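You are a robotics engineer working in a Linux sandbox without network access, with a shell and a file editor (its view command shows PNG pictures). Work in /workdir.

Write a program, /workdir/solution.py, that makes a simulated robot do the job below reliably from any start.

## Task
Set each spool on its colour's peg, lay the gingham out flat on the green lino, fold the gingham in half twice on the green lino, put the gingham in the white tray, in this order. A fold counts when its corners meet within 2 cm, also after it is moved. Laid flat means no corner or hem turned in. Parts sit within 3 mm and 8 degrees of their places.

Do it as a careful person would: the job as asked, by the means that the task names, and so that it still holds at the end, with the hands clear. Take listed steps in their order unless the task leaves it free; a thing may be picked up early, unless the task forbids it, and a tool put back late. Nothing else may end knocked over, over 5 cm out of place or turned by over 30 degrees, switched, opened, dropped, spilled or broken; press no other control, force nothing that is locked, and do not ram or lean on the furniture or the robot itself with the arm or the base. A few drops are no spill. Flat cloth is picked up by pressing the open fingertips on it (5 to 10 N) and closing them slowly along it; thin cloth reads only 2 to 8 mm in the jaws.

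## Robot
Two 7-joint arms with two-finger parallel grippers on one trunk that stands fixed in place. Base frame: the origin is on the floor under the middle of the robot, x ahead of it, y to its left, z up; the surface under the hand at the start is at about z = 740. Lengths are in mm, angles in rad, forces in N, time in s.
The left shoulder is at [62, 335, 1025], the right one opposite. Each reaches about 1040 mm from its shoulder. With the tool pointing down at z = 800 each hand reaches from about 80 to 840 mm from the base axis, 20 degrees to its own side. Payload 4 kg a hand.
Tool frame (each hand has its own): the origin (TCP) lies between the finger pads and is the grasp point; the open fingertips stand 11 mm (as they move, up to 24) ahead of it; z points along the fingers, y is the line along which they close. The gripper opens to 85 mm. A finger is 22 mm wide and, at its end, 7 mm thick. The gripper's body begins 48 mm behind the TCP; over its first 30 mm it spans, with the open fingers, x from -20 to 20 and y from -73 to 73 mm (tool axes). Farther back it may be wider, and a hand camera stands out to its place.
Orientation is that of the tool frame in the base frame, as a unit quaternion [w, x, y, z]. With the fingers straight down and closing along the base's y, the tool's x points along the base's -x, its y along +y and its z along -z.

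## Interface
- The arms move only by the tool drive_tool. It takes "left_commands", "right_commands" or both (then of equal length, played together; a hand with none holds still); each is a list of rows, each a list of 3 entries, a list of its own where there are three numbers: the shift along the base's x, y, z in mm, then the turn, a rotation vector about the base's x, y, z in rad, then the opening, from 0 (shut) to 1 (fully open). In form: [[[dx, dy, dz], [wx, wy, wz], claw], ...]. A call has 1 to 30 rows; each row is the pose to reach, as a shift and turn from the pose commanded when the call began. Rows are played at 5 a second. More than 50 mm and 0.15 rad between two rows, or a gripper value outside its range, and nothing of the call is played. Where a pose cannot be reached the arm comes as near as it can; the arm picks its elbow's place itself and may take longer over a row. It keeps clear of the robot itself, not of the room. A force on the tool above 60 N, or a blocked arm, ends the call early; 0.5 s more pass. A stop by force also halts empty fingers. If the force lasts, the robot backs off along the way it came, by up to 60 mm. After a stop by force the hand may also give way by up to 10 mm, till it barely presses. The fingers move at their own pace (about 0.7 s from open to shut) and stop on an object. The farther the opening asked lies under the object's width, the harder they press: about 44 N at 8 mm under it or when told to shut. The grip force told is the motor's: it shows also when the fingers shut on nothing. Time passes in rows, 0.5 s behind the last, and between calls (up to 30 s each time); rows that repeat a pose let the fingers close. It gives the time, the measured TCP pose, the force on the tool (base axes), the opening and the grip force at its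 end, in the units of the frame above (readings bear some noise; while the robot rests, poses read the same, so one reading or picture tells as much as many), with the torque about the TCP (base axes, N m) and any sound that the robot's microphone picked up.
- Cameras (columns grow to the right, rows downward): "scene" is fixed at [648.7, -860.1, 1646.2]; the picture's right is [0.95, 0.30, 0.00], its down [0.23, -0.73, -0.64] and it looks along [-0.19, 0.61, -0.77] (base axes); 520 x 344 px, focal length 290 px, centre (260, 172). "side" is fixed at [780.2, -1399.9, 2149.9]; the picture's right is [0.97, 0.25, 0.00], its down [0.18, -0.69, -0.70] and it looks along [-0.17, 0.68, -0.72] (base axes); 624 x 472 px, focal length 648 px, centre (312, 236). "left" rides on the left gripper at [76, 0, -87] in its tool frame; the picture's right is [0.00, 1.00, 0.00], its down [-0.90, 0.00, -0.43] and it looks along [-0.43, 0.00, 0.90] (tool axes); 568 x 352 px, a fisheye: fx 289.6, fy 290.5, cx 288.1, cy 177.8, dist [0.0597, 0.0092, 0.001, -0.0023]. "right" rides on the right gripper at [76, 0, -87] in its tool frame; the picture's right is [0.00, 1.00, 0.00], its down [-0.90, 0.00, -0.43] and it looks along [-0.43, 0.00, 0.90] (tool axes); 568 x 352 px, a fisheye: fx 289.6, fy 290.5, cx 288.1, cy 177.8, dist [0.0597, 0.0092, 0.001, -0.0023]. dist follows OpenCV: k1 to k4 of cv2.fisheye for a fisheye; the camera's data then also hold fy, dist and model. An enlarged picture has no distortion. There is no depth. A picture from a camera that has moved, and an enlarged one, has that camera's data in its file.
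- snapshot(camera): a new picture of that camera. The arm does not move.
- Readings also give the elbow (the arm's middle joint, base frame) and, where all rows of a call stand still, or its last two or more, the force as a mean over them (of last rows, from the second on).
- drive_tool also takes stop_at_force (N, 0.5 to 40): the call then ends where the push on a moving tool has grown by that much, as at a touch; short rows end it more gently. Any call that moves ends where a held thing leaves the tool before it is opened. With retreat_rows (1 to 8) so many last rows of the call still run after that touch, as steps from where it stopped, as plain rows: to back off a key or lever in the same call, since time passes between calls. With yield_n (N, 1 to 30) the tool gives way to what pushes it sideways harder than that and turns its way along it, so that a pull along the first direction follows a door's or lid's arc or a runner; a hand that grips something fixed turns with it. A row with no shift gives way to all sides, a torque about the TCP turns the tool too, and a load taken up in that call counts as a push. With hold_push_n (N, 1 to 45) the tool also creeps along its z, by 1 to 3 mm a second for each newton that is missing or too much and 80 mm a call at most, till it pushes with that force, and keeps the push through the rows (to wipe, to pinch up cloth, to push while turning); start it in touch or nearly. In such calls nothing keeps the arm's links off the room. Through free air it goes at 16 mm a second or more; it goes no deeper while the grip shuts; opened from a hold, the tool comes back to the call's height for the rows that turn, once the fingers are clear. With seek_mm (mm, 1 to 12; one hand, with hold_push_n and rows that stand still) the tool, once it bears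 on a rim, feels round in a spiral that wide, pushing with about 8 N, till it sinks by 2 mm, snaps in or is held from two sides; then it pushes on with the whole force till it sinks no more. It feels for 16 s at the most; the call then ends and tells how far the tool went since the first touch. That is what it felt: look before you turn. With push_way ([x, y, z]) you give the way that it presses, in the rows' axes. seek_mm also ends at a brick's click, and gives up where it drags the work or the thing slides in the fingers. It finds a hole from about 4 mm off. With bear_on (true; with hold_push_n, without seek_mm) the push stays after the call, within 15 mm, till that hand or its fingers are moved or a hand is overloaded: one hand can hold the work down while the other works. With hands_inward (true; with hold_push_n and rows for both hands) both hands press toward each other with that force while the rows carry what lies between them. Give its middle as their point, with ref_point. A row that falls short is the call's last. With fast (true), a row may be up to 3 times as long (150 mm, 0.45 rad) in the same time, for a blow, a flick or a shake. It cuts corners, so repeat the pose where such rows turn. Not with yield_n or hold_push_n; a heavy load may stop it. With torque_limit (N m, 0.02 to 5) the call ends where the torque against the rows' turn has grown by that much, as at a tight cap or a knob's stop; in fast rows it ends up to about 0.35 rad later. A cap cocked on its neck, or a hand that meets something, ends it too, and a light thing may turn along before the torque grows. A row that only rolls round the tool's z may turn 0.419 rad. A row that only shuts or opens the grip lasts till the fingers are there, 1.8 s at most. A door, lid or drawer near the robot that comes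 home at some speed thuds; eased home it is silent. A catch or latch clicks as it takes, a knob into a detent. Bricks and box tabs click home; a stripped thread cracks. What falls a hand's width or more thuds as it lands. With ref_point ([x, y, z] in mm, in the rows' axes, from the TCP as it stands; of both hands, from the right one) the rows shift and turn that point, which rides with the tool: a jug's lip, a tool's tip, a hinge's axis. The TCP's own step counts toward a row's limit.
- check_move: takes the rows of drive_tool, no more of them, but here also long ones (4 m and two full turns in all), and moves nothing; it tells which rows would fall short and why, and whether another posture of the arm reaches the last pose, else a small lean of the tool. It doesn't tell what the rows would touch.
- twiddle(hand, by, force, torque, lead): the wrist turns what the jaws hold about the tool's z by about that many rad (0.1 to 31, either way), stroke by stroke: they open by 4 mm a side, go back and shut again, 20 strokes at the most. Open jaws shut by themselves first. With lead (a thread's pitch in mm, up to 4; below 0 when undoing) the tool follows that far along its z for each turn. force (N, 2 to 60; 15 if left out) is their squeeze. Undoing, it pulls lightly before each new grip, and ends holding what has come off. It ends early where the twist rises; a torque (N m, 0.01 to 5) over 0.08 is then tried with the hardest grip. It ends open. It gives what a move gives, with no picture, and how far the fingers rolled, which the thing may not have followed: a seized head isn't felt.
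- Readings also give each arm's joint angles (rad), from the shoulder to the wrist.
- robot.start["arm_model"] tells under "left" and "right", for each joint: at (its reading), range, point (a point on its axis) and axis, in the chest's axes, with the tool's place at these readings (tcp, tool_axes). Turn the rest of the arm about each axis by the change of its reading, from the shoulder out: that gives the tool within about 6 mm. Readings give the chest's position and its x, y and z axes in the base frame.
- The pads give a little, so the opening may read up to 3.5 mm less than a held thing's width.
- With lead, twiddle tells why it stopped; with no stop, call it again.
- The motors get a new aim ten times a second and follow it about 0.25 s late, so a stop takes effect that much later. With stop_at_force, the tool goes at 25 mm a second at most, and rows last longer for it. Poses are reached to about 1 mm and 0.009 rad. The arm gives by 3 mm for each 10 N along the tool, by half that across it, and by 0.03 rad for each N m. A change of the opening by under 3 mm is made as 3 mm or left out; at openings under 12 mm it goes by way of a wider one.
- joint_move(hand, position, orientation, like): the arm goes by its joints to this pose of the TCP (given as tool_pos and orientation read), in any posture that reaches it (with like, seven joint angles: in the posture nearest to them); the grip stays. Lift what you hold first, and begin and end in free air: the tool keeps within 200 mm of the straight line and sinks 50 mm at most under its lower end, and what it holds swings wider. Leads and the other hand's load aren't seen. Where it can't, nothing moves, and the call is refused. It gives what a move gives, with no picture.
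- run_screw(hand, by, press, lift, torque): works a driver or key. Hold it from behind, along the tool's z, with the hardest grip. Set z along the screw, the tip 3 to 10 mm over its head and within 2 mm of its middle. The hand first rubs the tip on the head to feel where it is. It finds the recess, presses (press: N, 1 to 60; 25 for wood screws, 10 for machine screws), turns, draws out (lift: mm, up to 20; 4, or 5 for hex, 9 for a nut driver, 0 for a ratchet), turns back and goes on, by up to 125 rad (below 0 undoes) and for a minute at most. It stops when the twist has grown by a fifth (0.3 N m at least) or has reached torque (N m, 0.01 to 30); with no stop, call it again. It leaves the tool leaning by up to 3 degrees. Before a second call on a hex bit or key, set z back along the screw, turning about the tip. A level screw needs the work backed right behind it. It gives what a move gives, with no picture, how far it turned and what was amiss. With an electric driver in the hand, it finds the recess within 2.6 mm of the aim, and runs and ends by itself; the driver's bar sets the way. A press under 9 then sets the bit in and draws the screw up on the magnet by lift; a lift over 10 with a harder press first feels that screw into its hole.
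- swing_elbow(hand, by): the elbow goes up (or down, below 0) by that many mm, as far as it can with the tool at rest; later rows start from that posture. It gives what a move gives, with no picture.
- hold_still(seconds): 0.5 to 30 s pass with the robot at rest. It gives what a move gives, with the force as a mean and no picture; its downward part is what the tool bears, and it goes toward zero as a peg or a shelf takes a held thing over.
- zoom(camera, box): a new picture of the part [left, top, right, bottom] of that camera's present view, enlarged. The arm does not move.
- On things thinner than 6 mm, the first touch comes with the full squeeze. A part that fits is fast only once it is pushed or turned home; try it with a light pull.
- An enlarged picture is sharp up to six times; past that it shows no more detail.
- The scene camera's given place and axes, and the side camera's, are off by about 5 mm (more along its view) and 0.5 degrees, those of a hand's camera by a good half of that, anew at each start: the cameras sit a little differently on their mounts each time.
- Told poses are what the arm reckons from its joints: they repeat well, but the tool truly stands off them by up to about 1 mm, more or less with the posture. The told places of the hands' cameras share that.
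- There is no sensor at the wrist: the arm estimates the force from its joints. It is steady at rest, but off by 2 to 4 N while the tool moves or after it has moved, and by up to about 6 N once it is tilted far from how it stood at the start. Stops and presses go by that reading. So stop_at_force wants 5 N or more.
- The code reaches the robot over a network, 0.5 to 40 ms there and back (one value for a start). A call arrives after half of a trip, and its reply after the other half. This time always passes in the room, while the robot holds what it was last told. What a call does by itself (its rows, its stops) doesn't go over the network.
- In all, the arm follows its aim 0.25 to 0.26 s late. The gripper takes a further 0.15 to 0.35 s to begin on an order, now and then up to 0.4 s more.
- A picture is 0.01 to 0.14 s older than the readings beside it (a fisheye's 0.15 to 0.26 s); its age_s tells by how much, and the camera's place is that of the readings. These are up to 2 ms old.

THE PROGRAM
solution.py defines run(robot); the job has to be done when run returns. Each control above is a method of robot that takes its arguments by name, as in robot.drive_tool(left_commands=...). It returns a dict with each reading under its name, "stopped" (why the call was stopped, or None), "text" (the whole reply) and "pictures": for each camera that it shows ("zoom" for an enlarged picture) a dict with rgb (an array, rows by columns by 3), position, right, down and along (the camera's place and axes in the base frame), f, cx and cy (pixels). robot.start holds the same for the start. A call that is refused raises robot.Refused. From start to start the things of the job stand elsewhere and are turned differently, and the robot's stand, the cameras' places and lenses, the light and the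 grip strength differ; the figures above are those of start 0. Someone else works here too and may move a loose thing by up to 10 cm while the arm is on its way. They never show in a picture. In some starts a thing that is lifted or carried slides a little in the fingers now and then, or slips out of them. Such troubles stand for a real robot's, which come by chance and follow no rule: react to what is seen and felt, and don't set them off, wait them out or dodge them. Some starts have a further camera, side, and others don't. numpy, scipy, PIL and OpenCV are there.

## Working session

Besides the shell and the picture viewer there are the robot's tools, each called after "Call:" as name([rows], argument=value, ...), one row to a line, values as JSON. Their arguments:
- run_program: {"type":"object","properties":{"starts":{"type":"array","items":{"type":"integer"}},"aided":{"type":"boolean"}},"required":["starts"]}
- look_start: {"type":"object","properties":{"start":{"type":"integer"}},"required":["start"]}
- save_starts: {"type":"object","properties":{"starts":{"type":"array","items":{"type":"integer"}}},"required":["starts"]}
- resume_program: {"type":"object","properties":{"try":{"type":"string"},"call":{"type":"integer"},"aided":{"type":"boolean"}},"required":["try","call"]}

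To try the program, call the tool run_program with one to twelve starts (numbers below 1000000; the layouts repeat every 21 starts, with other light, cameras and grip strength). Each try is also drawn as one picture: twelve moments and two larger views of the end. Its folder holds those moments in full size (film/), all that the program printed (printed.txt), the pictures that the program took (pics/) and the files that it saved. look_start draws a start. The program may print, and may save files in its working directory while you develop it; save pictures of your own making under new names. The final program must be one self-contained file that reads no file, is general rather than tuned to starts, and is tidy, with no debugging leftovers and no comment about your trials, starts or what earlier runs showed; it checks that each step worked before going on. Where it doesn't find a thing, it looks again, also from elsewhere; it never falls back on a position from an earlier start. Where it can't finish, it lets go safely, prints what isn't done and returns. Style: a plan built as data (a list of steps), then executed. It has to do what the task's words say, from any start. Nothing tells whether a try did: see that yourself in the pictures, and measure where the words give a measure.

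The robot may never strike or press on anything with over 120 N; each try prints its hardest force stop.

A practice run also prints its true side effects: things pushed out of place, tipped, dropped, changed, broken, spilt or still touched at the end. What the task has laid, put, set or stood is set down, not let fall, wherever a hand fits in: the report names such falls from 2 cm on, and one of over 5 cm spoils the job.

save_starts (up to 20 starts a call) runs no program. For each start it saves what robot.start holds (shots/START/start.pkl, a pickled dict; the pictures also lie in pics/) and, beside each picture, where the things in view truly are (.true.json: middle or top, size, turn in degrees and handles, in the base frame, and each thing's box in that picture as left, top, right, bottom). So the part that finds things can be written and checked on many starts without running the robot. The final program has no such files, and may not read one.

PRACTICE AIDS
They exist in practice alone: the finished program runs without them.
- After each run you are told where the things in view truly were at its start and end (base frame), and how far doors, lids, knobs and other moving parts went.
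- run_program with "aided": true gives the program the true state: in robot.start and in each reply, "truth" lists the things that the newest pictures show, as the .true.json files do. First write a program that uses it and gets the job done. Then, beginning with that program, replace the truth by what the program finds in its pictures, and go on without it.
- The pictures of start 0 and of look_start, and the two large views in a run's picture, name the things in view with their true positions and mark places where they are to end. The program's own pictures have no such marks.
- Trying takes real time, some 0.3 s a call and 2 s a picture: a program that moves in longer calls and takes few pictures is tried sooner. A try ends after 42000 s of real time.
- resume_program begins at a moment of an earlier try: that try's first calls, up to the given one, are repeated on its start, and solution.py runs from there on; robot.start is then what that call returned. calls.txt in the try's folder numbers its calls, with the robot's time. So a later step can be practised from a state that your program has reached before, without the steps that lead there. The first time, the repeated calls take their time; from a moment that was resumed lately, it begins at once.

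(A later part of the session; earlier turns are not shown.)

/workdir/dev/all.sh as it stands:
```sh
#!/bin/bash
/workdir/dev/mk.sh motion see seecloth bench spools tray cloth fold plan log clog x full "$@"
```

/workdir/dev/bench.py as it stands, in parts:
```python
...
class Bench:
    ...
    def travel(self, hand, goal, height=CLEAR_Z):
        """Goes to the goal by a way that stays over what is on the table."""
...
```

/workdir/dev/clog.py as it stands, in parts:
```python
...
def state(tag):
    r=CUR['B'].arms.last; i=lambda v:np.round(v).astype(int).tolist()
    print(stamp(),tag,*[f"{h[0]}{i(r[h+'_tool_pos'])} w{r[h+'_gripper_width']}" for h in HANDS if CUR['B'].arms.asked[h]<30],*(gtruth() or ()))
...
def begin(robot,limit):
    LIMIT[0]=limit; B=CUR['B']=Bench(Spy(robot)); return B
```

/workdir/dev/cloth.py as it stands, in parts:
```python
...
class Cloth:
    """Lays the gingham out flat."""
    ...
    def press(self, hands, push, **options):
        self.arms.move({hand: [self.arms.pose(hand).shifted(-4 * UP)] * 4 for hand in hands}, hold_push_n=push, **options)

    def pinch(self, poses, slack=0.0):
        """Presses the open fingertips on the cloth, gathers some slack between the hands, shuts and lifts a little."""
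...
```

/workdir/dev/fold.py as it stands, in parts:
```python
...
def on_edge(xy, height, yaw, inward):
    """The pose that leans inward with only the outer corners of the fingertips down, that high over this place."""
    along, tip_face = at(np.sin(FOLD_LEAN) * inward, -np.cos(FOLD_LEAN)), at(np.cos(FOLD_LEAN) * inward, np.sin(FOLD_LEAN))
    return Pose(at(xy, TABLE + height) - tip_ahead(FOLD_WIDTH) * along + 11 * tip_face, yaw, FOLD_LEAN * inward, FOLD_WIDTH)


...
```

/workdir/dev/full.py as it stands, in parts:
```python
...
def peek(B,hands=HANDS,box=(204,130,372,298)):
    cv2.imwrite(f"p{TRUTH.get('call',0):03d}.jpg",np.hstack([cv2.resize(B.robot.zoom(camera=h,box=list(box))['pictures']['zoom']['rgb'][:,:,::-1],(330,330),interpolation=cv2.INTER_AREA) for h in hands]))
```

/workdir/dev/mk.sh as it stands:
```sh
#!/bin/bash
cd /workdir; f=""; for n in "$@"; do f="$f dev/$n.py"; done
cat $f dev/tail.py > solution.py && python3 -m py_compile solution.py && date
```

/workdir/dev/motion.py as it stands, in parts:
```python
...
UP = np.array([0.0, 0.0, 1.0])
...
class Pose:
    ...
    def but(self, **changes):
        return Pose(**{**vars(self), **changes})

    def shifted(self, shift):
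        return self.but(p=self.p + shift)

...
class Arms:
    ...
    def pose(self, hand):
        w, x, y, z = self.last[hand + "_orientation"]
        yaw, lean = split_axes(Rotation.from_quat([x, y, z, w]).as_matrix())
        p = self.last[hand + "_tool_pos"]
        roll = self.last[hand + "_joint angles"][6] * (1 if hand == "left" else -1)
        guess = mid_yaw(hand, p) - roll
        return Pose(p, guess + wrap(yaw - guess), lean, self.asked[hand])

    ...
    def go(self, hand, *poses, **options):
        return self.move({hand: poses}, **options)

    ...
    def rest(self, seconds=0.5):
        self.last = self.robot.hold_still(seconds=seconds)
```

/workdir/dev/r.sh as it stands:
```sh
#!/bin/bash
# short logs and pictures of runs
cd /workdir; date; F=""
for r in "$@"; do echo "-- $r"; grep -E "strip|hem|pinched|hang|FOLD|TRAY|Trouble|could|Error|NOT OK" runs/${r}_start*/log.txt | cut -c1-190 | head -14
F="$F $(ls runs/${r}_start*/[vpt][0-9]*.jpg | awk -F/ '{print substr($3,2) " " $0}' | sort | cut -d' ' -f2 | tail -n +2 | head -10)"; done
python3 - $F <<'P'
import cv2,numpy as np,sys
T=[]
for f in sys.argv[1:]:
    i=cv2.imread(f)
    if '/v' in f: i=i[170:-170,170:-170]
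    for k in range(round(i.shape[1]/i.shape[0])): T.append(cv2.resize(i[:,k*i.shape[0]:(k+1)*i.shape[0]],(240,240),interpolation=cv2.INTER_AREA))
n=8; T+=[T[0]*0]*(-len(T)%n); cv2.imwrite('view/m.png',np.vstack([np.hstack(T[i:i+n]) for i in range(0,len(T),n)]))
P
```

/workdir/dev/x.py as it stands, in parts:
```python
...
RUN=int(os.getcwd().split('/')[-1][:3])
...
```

Call:
resume_program(try="066_start8", call=164, aided=true)

```text
start 8: the program ran to its end; ended at 417 s after 47 calls; force stops 0; side effects: none; picture: runs/067_start8/film.png
truly, at the start (base frame, mm): red linen spool middle [493.0, 207.0, 769.0], turned -90.0 degrees; green linen spool middle [641.0, 231.0, 769.0], turned -14.0 degrees; blue linen spool middle [373.0, 207.0, 769.0], turned -90.0 degrees; yellow linen spool middle [433.0, 207.0, 769.0], turned -90.0 degrees; black linen spool middle [553.0, 207.0, 769.0], turned -90.0 degrees; gingham middle [778.0, 235.0, 759.0], its own corners [[781.0, 200.0, 742.0], [794.0, 108.0, 756.0], [798.0, 100.0, 763.0], [672.0, 289.0, 741.0]], 27% lying open; green lino top [590.0, -85.0, 740.0], turned -90.0 degrees; fabric tray top [476.0, -430.0, 744.0], turned -73.0 degrees; thread stand middle [493.0, 295.0, 772.0], turned -90.0 degrees; thread board middle [493.0, 255.0, 744.0], turned -90.0 degrees; white tray middle [476.0, -430.0, 755.0], turned -73.0 degrees; yellow painting t-shirt middle [766.0, -410.0, 775.0], its own corners (two of the hem, then the upper outer ends) [[847.0, -415.0, 742.0], [771.0, -433.0, 741.0], [750.0, -312.0, 741.0], [827.0, -483.0, 743.0]], the middle of its top edge [674.0, -357.0, 742.0], 17% lying open
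truly, at the end (base frame, mm): red linen spool middle [493.0, 207.0, 769.0], turned -90.0 degrees; green linen spool middle [672.0, 236.0, 754.0], turned -90.0 degrees; blue linen spool middle [373.0, 207.0, 769.0], turned -90.0 degrees; yellow linen spool middle [433.0, 207.0, 769.0], turned -90.0 degrees; black linen spool middle [553.0, 207.0, 769.0], turned -90.0 degrees; gingham middle [542.0, 109.0, 751.0], its own corners [[581.0, 166.0, 743.0], [606.0, -8.0, 741.0], [599.0, -37.0, 741.0], [666.0, 216.0, 764.0]], 33% lying open; green lino top [590.0, -85.0, 740.0], turned -90.0 degrees; fabric tray top [476.0, -430.0, 744.0], turned -73.0 degrees; thread stand middle [493.0, 295.0, 772.0], turned -90.0 degrees; thread board middle [493.0, 255.0, 744.0], turned -90.0 degrees
EXC
```

```bash
cd /workdir && dev/r.sh 067
```

```text
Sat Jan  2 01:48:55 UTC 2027
-- 067
[20 t372] strip [384.  178.2 379.5 175.5] [[323, -115, 741], [325, -118, 744], [702, -116, 742], [699, -111, 741]] 0.51
[29 t389] hem 14.5 l[510, 49, 780] w2.4 [[331, -87, 741], [334, -89, 745], [691, -101, 742], [690, -96, 741]] 0.46
[34 t395] pinched l[510, 49, 780] w2.4 r[514, -100, 780] w6.0 [[337, -92, 741], [342, -96, 745], [674, -116, 742], [677, -107, 741]] 0.45
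[39 t402] hang l[724, 138, 977] w2.4 r[723, -13, 977] w6.0 [[644, 153, 741], [724, -2, 781], [735, -29, 791], [736, 153, 741]] 0.11
[47 t416] FOLD deeper [ 83.3 -15. ] broader [-46.4 121.1] flaw 26.0 miss [30, 101, 176, 204, 233, 263] [[581, 166, 743], [606, -8, 741], [599, -37, 741], [666, 216, 764]] 0.33
    self.lay_over(yaws, FOLD_LEAN, line, np.pi / 2, *self.second_lane())
    raise Trouble("the corners do not meet")
<run_path>.Trouble: the corners do not meet
```

View /workdir/view/m.png

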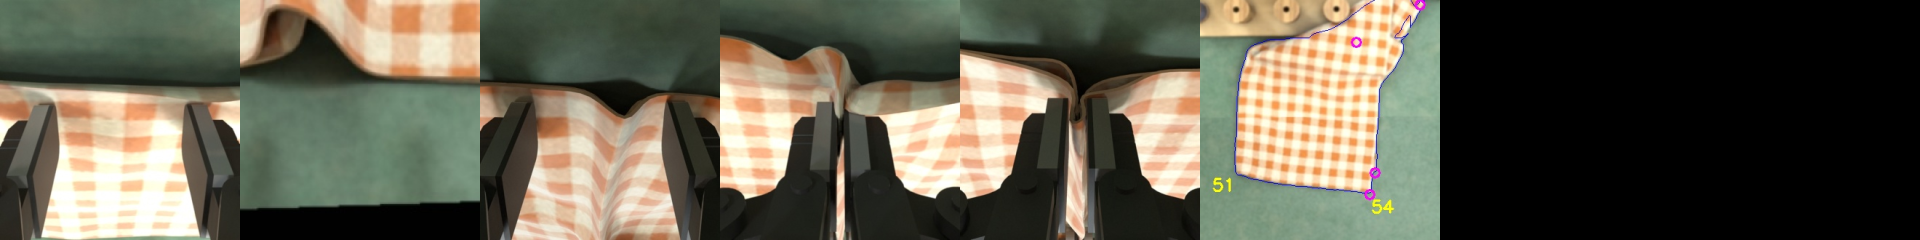

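```bash
cd /workdir
cat > dev/e35.py <<'E'
def run(robot):
    global FOLD_LEAN,FOLD_WIDTH
    B=begin(robot,3000); A=B.arms; C=Cloth(B,None); A.rest(); h='right'
    W,FOLD_LEAN,push,W2={68:(28,0.0,6,44),69:(28,0.45,6,44),70:(34,0.0,10,56),71:(22,0.0,10,36)}[RUN]
    inward=np.array([0,1.]); xy=np.array([512.5,-117+(6 if FOLD_LEAN else -2)])
    for w in (W,W2):
        FOLD_WIDTH=w; P=lambda z:on_edge(xy,z,np.pi/2,inward)
        if w==W: B.travel(h,P(10))
        else: A.go(h,P(9).but(width=0),step=12); A.go(h,P(9)); A.rest(); peek(B,[h])
        C.press([h],push,push_way=[0,0,-1]); peek(B,[h])
        A.go(h,A.pose(h).but(width=0),hold_push_n=push,push_way=[0,0,-1]); state('pinched')
        A.go(h,A.pose(h).shifted(30*UP),step=20); peek(B,[h]); state('hang')
    for _ in range(3): peek(B,[h]) if 0 else 0
E
sed -i 's/| tail -n +2 | head -10)/| head -12)/; s/n=8; T/import os; n=int(os.environ.get("N",8)); T/' dev/r.sh; dev/all.sh e35
```

```text
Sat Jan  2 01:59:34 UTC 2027
```

Call:
resume_program(try="066_start8", call=164, aided=true)

```text
start 8: the program ran to its end; ended at 362 s after 16 calls; force stops 0; side effects: cover fabric is still touched; picture: runs/068_start8/film.png
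truly, at the start (base frame, mm): red linen spool middle [493.0, 207.0, 769.0], turned -90.0 degrees; green linen spool middle [641.0, 231.0, 769.0], turned -14.0 degrees; blue linen spool middle [373.0, 207.0, 769.0], turned -90.0 degrees; yellow linen spool middle [433.0, 207.0, 769.0], turned -90.0 degrees; black linen spool middle [553.0, 207.0, 769.0], turned -90.0 degrees; gingham middle [778.0, 235.0, 759.0], its own corners [[781.0, 200.0, 742.0], [794.0, 108.0, 756.0], [798.0, 100.0, 763.0], [672.0, 289.0, 741.0]], 27% lying open; green lino top [590.0, -85.0, 740.0], turned -90.0 degrees; fabric tray top [476.0, -430.0, 744.0], turned -73.0 degrees; thread stand middle [493.0, 295.0, 772.0], turned -90.0 degrees; thread board middle [493.0, 255.0, 744.0], turned -90.0 degrees; white tray middle [476.0, -430.0, 755.0], turned -73.0 degrees; yellow painting t-shirt middle [766.0, -410.0, 775.0], its own corners (two of the hem, then the upper outer ends) [[847.0, -415.0, 742.0], [771.0, -433.0, 741.0], [750.0, -312.0, 741.0], [827.0, -483.0, 743.0]], the middle of its top edge [674.0, -357.0, 742.0], 17% lying open
truly, at the end (base frame, mm): red linen spool middle [493.0, 207.0, 769.0], turned -90.0 degrees; green linen spool middle [672.0, 236.0, 754.0], turned -90.0 degrees; blue linen spool middle [373.0, 207.0, 769.0], turned -90.0 degrees; yellow linen spool middle [433.0, 207.0, 769.0], turned -90.0 degrees; black linen spool middle [553.0, 207.0, 769.0], turned -90.0 degrees; gingham middle [511.0, -50.0, 749.0], its own corners [[356.0, -145.0, 741.0], [363.0, -149.0, 745.0], [662.0, -149.0, 742.0], [662.0, -142.0, 741.0]], 45% lying open; green lino top [590.0, -85.0, 740.0], turned -90.0 degrees; fabric tray top [476.0, -430.0, 744.0], turned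 -73.0 degrees; white tray middle [476.0, -430.0, 755.0], turned -73.0 degrees; thread board middle [493.0, 255.0, 744.0], turned -90.0 degrees; thread stand middle [493.0, 295.0, 772.0], turned -90.0 degrees; yellow painting t-shirt middle [766.0, -410.0, 775.0], its own corners (two of the hem, then the upper outer ends) [[847.0, -415.0, 742.0], [771.0, -433.0, 741.0], [750.0, -312.0, 741.0], [827.0, -483.0, 743.0]], the middle of its top edge [674.0, -357.0, 742.0], 17% lying open
```

Call:
resume_program(try="066_start8", call=164, aided=true)

```text
start 8: the program ran to its end; ended at 366 s after 16 calls; force stops 0; side effects: cover fabric is still touched; picture: runs/069_start8/film.png
truly, at the start (base frame, mm): red linen spool middle [493.0, 207.0, 769.0], turned -90.0 degrees; green linen spool middle [641.0, 231.0, 769.0], turned -14.0 degrees; blue linen spool middle [373.0, 207.0, 769.0], turned -90.0 degrees; yellow linen spool middle [433.0, 207.0, 769.0], turned -90.0 degrees; black linen spool middle [553.0, 207.0, 769.0], turned -90.0 degrees; gingham middle [778.0, 235.0, 759.0], its own corners [[781.0, 200.0, 742.0], [794.0, 108.0, 756.0], [798.0, 100.0, 763.0], [672.0, 289.0, 741.0]], 27% lying open; green lino top [590.0, -85.0, 740.0], turned -90.0 degrees; fabric tray top [476.0, -430.0, 744.0], turned -73.0 degrees; thread stand middle [493.0, 295.0, 772.0], turned -90.0 degrees; thread board middle [493.0, 255.0, 744.0], turned -90.0 degrees; white tray middle [476.0, -430.0, 755.0], turned -73.0 degrees; yellow painting t-shirt middle [766.0, -410.0, 775.0], its own corners (two of the hem, then the upper outer ends) [[847.0, -415.0, 742.0], [771.0, -433.0, 741.0], [750.0, -312.0, 741.0], [827.0, -483.0, 743.0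]], the middle of its top edge [674.0, -357.0, 742.0], 17% lying open
truly, at the end (base frame, mm): red linen spool middle [493.0, 207.0, 769.0], turned -90.0 degrees; green linen spool middle [672.0, 236.0, 754.0], turned -90.0 degrees; blue linen spool middle [373.0, 207.0, 769.0], turned -90.0 degrees; yellow linen spool middle [433.0, 207.0, 769.0], turned -90.0 degrees; black linen spool middle [553.0, 207.0, 769.0], turned -90.0 degrees; gingham middle [508.0, -49.0, 748.0], its own corners [[347.0, -140.0, 741.0], [350.0, -144.0, 744.0], [664.0, -149.0, 742.0], [663.0, -142.0, 741.0]], 46% lying open; green lino top [590.0, -85.0, 740.0], turned -90.0 degrees; fabric tray top [476.0, -430.0, 744.0], turned -73.0 degrees; white tray middle [476.0, -430.0, 755.0], turned -73.0 degrees; thread board middle [493.0, 255.0, 744.0], turned -90.0 degrees; thread stand middle [493.0, 295.0, 772.0], turned -90.0 degrees; yellow painting t-shirt middle [766.0, -410.0, 775.0], its own corners (two of the hem, then the upper outer ends) [[847.0, -415.0, 742.0], [771.0, -433.0, 741.0], [750.0, -312.0, 741.0], [827.0, -483.0, 743.0]], the middle of its top edge [674.0, -357.0, 742.0], 17% lying open
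```

Call:
resume_program(try="066_start8", call=164, aided=true)

```text
start 8: the program ran to its end; ended at 363 s after 16 calls; force stops 0; side effects: cover fabric is still touched; picture: runs/070_start8/film.png
truly, at the start (base frame, mm): red linen spool middle [493.0, 207.0, 769.0], turned -90.0 degrees; green linen spool middle [641.0, 231.0, 769.0], turned -14.0 degrees; blue linen spool middle [373.0, 207.0, 769.0], turned -90.0 degrees; yellow linen spool middle [433.0, 207.0, 769.0], turned -90.0 degrees; black linen spool middle [553.0, 207.0, 769.0], turned -90.0 degrees; gingham middle [778.0, 235.0, 759.0], its own corners [[781.0, 200.0, 742.0], [794.0, 108.0, 756.0], [798.0, 100.0, 763.0], [672.0, 289.0, 741.0]], 27% lying open; green lino top [590.0, -85.0, 740.0], turned -90.0 degrees; fabric tray top [476.0, -430.0, 744.0], turned -73.0 degrees; thread stand middle [493.0, 295.0, 772.0], turned -90.0 degrees; thread board middle [493.0, 255.0, 744.0], turned -90.0 degrees; white tray middle [476.0, -430.0, 755.0], turned -73.0 degrees; yellow painting t-shirt middle [766.0, -410.0, 775.0], its own corners (two of the hem, then the upper outer ends) [[847.0, -415.0, 742.0], [771.0, -433.0, 741.0], [750.0, -312.0, 741.0], [827.0, -483.0, 743.0]], the middle of its top edge [674.0, -357.0, 742.0], 17% lying open
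truly, at the end (base frame, mm): red linen spool middle [493.0, 207.0, 769.0], turned -90.0 degrees; green linen spool middle [672.0, 236.0, 754.0], turned -90.0 degrees; blue linen spool middle [373.0, 207.0, 769.0], turned -90.0 degrees; yellow linen spool middle [433.0, 207.0, 769.0], turned -90.0 degrees; black linen spool middle [553.0, 207.0, 769.0], turned -90.0 degrees; gingham middle [514.0, -48.0, 748.0], its own corners [[364.0, -145.0, 741.0], [370.0, -148.0, 745.0], [659.0, -153.0, 742.0], [660.0, -146.0, 741.0]], 45% lying open; green lino top [590.0, -85.0, 740.0], turned -90.0 degrees; fabric tray top [476.0, -430.0, 744.0], turned -73.0 degrees; white tray middle [476.0, -430.0, 755.0], turned -73.0 degrees; thread board middle [493.0, 255.0, 744.0], turned -90.0 degrees; thread stand middle [493.0, 295.0, 772.0], turned -90.0 degrees; yellow painting t-shirt middle [766.0, -410.0, 775.0], its own corners (two of the hem, then the upper outer ends) [[847.0, -415.0, 742.0], [771.0, -433.0, 741.0], [750.0, -312.0, 741.0], [827.0, -483.0, 743.0]], the middle of its top edge [674.0, -357.0, 742.0], 17% lying open
```

Call:
resume_program(try="066_start8", call=164, aided=true)

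```text
start 8: the program ran to its end; ended at 363 s after 16 calls; force stops 0; side effects: cover fabric is still touched; picture: runs/071_start8/film.png
truly, at the start (base frame, mm): red linen spool middle [493.0, 207.0, 769.0], turned -90.0 degrees; green linen spool middle [641.0, 231.0, 769.0], turned -14.0 degrees; blue linen spool middle [373.0, 207.0, 769.0], turned -90.0 degrees; yellow linen spool middle [433.0, 207.0, 769.0], turned -90.0 degrees; black linen spool middle [553.0, 207.0, 769.0], turned -90.0 degrees; gingham middle [778.0, 235.0, 759.0], its own corners [[781.0, 200.0, 742.0], [794.0, 108.0, 756.0], [798.0, 100.0, 763.0], [672.0, 289.0, 741.0]], 27% lying open; green lino top [590.0, -85.0, 740.0], turned -90.0 degrees; fabric tray top [476.0, -430.0, 744.0], turned -73.0 degrees; thread stand middle [493.0, 295.0, 772.0], turned -90.0 degrees; thread board middle [493.0, 255.0, 744.0], turned -90.0 degrees; white tray middle [476.0, -430.0, 755.0], turned -73.0 degrees; yellow painting t-shirt middle [766.0, -410.0, 775.0], its own corners (two of the hem, then the upper outer ends) [[847.0, -415.0, 742.0], [771.0, -433.0, 741.0], [750.0, -312.0, 741.0], [827.0, -483.0, 743.0]], the middle of its top edge [674.0, -357.0, 742.0], 17% lying open
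truly, at the end (base frame, mm): red linen spool middle [493.0, 207.0, 769.0], turned -90.0 degrees; green linen spool middle [672.0, 236.0, 754.0], turned -90.0 degrees; blue linen spool middle [373.0, 207.0, 769.0], turned -90.0 degrees; yellow linen spool middle [433.0, 207.0, 769.0], turned -90.0 degrees; black linen spool middle [553.0, 207.0, 769.0], turned -90.0 degrees; gingham middle [510.0, -44.0, 745.0], its own corners [[344.0, -135.0, 741.0], [349.0, -139.0, 744.0], [666.0, -147.0, 741.0], [680.0, -130.0, 741.0]], 47% lying open; green lino top [590.0, -85.0, 740.0], turned -90.0 degrees; fabric tray top [476.0, -430.0, 744.0], turned -73.0 degrees; white tray middle [476.0, -430.0, 755.0], turned -73.0 degrees; thread board middle [493.0, 255.0, 744.0], turned -90.0 degrees; thread stand middle [493.0, 295.0, 772.0], turned -90.0 degrees; yellow painting t-shirt middle [766.0, -410.0, 775.0], its own corners (two of the hem, then the upper outer ends) [[847.0, -415.0, 742.0], [771.0, -433.0, 741.0], [750.0, -312.0, 741.0], [827.0, -483.0, 743.0]], the middle of its top edge [674.0, -357.0, 742.0], 17% lying open
```

```bash
cd /workdir && N=5 dev/r.sh 068 069 070 071
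```

```text
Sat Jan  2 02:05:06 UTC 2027
-- 068
[5 t354] pinched r[513, -108, 767] w3.2 [[337, -127, 741], [340, -131, 744], [687, -131, 742], [686, -124, 741]] 0.48
[7 t355] hang r[512, -108, 794] w3.2 [[341, -132, 741], [344, -135, 744], [681, -136, 742], [680, -130, 741]] 0.48
[14 t362] pinched r[514, -107, 767] w4.0 [[355, -143, 741], [362, -147, 745], [669, -146, 742], [668, -139, 741]] 0.46
[16 t362] hang r[512, -108, 792] w4.0 [[356, -145, 741], [363, -149, 745], [662, -149, 742], [662, -142, 741]] 0.45
-- 069
[5 t357] pinched r[515, -111, 768] w3.2 [[340, -131, 741], [343, -135, 744], [690, -128, 742], [690, -121, 741]] 0.49
[7 t358] hang r[512, -112, 796] w3.2 [[342, -133, 741], [344, -137, 744], [682, -137, 742], [681, -130, 741]] 0.48
[14 t365] pinched r[514, -110, 769] w10.0 [[346, -139, 741], [348, -143, 744], [669, -147, 742], [669, -140, 741]] 0.47
[16 t366] hang r[512, -110, 795] w10.0 [[347, -140, 741], [350, -144, 744], [664, -149, 742], [663, -142, 741]] 0.46
-- 070
[5 t353] pinched r[514, -107, 767] w3.2 [[341, -129, 741], [345, -133, 744], [686, -131, 742], [685, -124, 741]] 0.48
[7 t354] hang r[513, -108, 792] w3.2 [[343, -131, 741], [347, -135, 744], [682, -135, 742], [681, -129, 741]] 0.48
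[14 t362] pinched r[514, -106, 767] w4.4 [[365, -145, 741], [371, -148, 744], [663, -150, 742], [662, -143, 741]] 0.45
[16 t362] hang r[512, -108, 790] w4.4 [[364, -145, 741], [370, -148, 745], [659, -153, 742], [660, -146, 741]] 0.45
-- 071
[5 t354] pinched r[514, -107, 766] w0.0 [[335, -126, 741], [338, -130, 744], [691, -128, 742], [691, -120, 741]] 0.49
[7 t355] hang r[512, -108, 791] w0.0 [[335, -126, 741], [338, -130, 744], [692, -128, 742], [692, -120, 741]] 0.49
[14 t362] pinched r[515, -107, 767] w4.8 [[344, -135, 741], [349, -139, 744], [673, -142, 742], [682, -128, 741]] 0.48
[16 t363] hang r[512, -108, 790] w4.8 [[344, -135, 741], [349, -139, 744], [666, -147, 741], [680, -130, 741]] 0.47
```

```bash
cd /workdir && ls && ls dev && wc -l dev/*.py && cat dev/all.sh && cat dev/r.sh
```

```text
__pycache__
dev
pics
runs
shots
solution.py
start0
summ.py
summ2.py
view
all.sh
base.py
bench.py
cal.py
cal2.py
cal3.py
clog.py
cloth.py
cloth_v1.py
cloth_v2.py
cs.py
dbg.py
e1.py
e10.py
e11.py
e12.py
e13.py
e14.py
e15.py
e16.py
e17.py
e18.py
e19.py
e2.py
e20.py
e21.py
e23.py
e24.py
e25.py
e26.py
e27.py
e28.py
e29.py
e3.py
e30.py
e31.py
e32.py
e33.py
e34.py
e35.py
e4.py
e5.py
e6.py
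e7.py
e8.py
e9.py
fold.py
fold_v1.py
full.py
lay.py
log.py
mk.sh
mont.py
motion.py
noS.py
pj.py
plan.py
r.sh
res.sh
see.py
seecloth.py
seecloth_v1.py
show.sh
spools.py
t1.py
t2.py
t3.py
t4.py
tail.py
tray.py
w.py
x.py
y.py
z.py
    78 dev/base.py
   169 dev/bench.py
    25 dev/cal.py
    50 dev/cal2.py
    41 dev/cal3.py
    24 dev/clog.py
   317 dev/cloth.py
   257 dev/cloth_v1.py
   295 dev/cloth_v2.py
    38 dev/cs.py
    63 dev/dbg.py
    26 dev/e1.py
    20 dev/e10.py
    17 dev/e11.py
     6 dev/e12.py
    11 dev/e13.py
    14 dev/e14.py
    31 dev/e15.py
    16 dev/e16.py
    30 dev/e17.py
    18 dev/e18.py
    19 dev/e19.py
    21 dev/e2.py
    25 dev/e20.py
    10 dev/e21.py
    10 dev/e23.py
     6 dev/e24.py
    10 dev/e25.py
     7 dev/e26.py
     6 dev/e27.py
    12 dev/e28.py
    25 dev/e29.py
    24 dev/e3.py
    26 dev/e30.py
    11 dev/e31.py
    31 dev/e32.py
    21 dev/e33.py
     8 dev/e34.py
    13 dev/e35.py
    25 dev/e4.py
    24 dev/e5.py
    25 dev/e6.py
    26 dev/e7.py
    13 dev/e8.py
    16 dev/e9.py
   171 dev/fold.py
    83 dev/fold_v1.py
    11 dev/full.py
    14 dev/lay.py
    29 dev/log.py
    19 dev/mont.py
   185 dev/motion.py
     1 dev/noS.py
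     6 dev/pj.py
    44 dev/plan.py
   286 dev/see.py
   112 dev/seecloth.py
    61 dev/seecloth_v1.py
   264 dev/spools.py
    18 dev/t1.py
     6 dev/t2.py
    20 dev/t3.py
    17 dev/t4.py
    10 dev/tail.py
    68 dev/tray.py
    20 dev/w.py
    21 dev/x.py
    37 dev/y.py
     9 dev/z.py
  3472 total
#!/bin/bash
/workdir/dev/mk.sh motion see seecloth bench spools tray cloth fold plan log clog x full "$@"
#!/bin/bash
# short logs and pictures of runs
cd /workdir; date; F=""
for r in "$@"; do echo "-- $r"; grep -E "strip|hem|pinched|hang|FOLD|TRAY|Trouble|could|Error|NOT OK" runs/${r}_start*/log.txt | cut -c1-190 | head -14
F="$F $(ls runs/${r}_start*/[vpt][0-9]*.jpg | awk -F/ '{print substr($3,2) " " $0}' | sort | cut -d' ' -f2 | head -12)"; done
python3 - $F <<'P'
import cv2,numpy as np,sys
T=[]
for f in sys.argv[1:]:
    i=cv2.imread(f)
    if '/v' in f: i=i[170:-170,170:-170]
    for k in range(round(i.shape[1]/i.shape[0])): T.append(cv2.resize(i[:,k*i.shape[0]:(k+1)*i.shape[0]],(240,240),interpolation=cv2.INTER_AREA))
import os; n=int(os.environ.get("N",8)); T+=[T[0]*0]*(-len(T)%n); cv2.imwrite('view/m.png',np.vstack([np.hstack(T[i:i+n]) for i in range(0,len(T),n)]))
P
```

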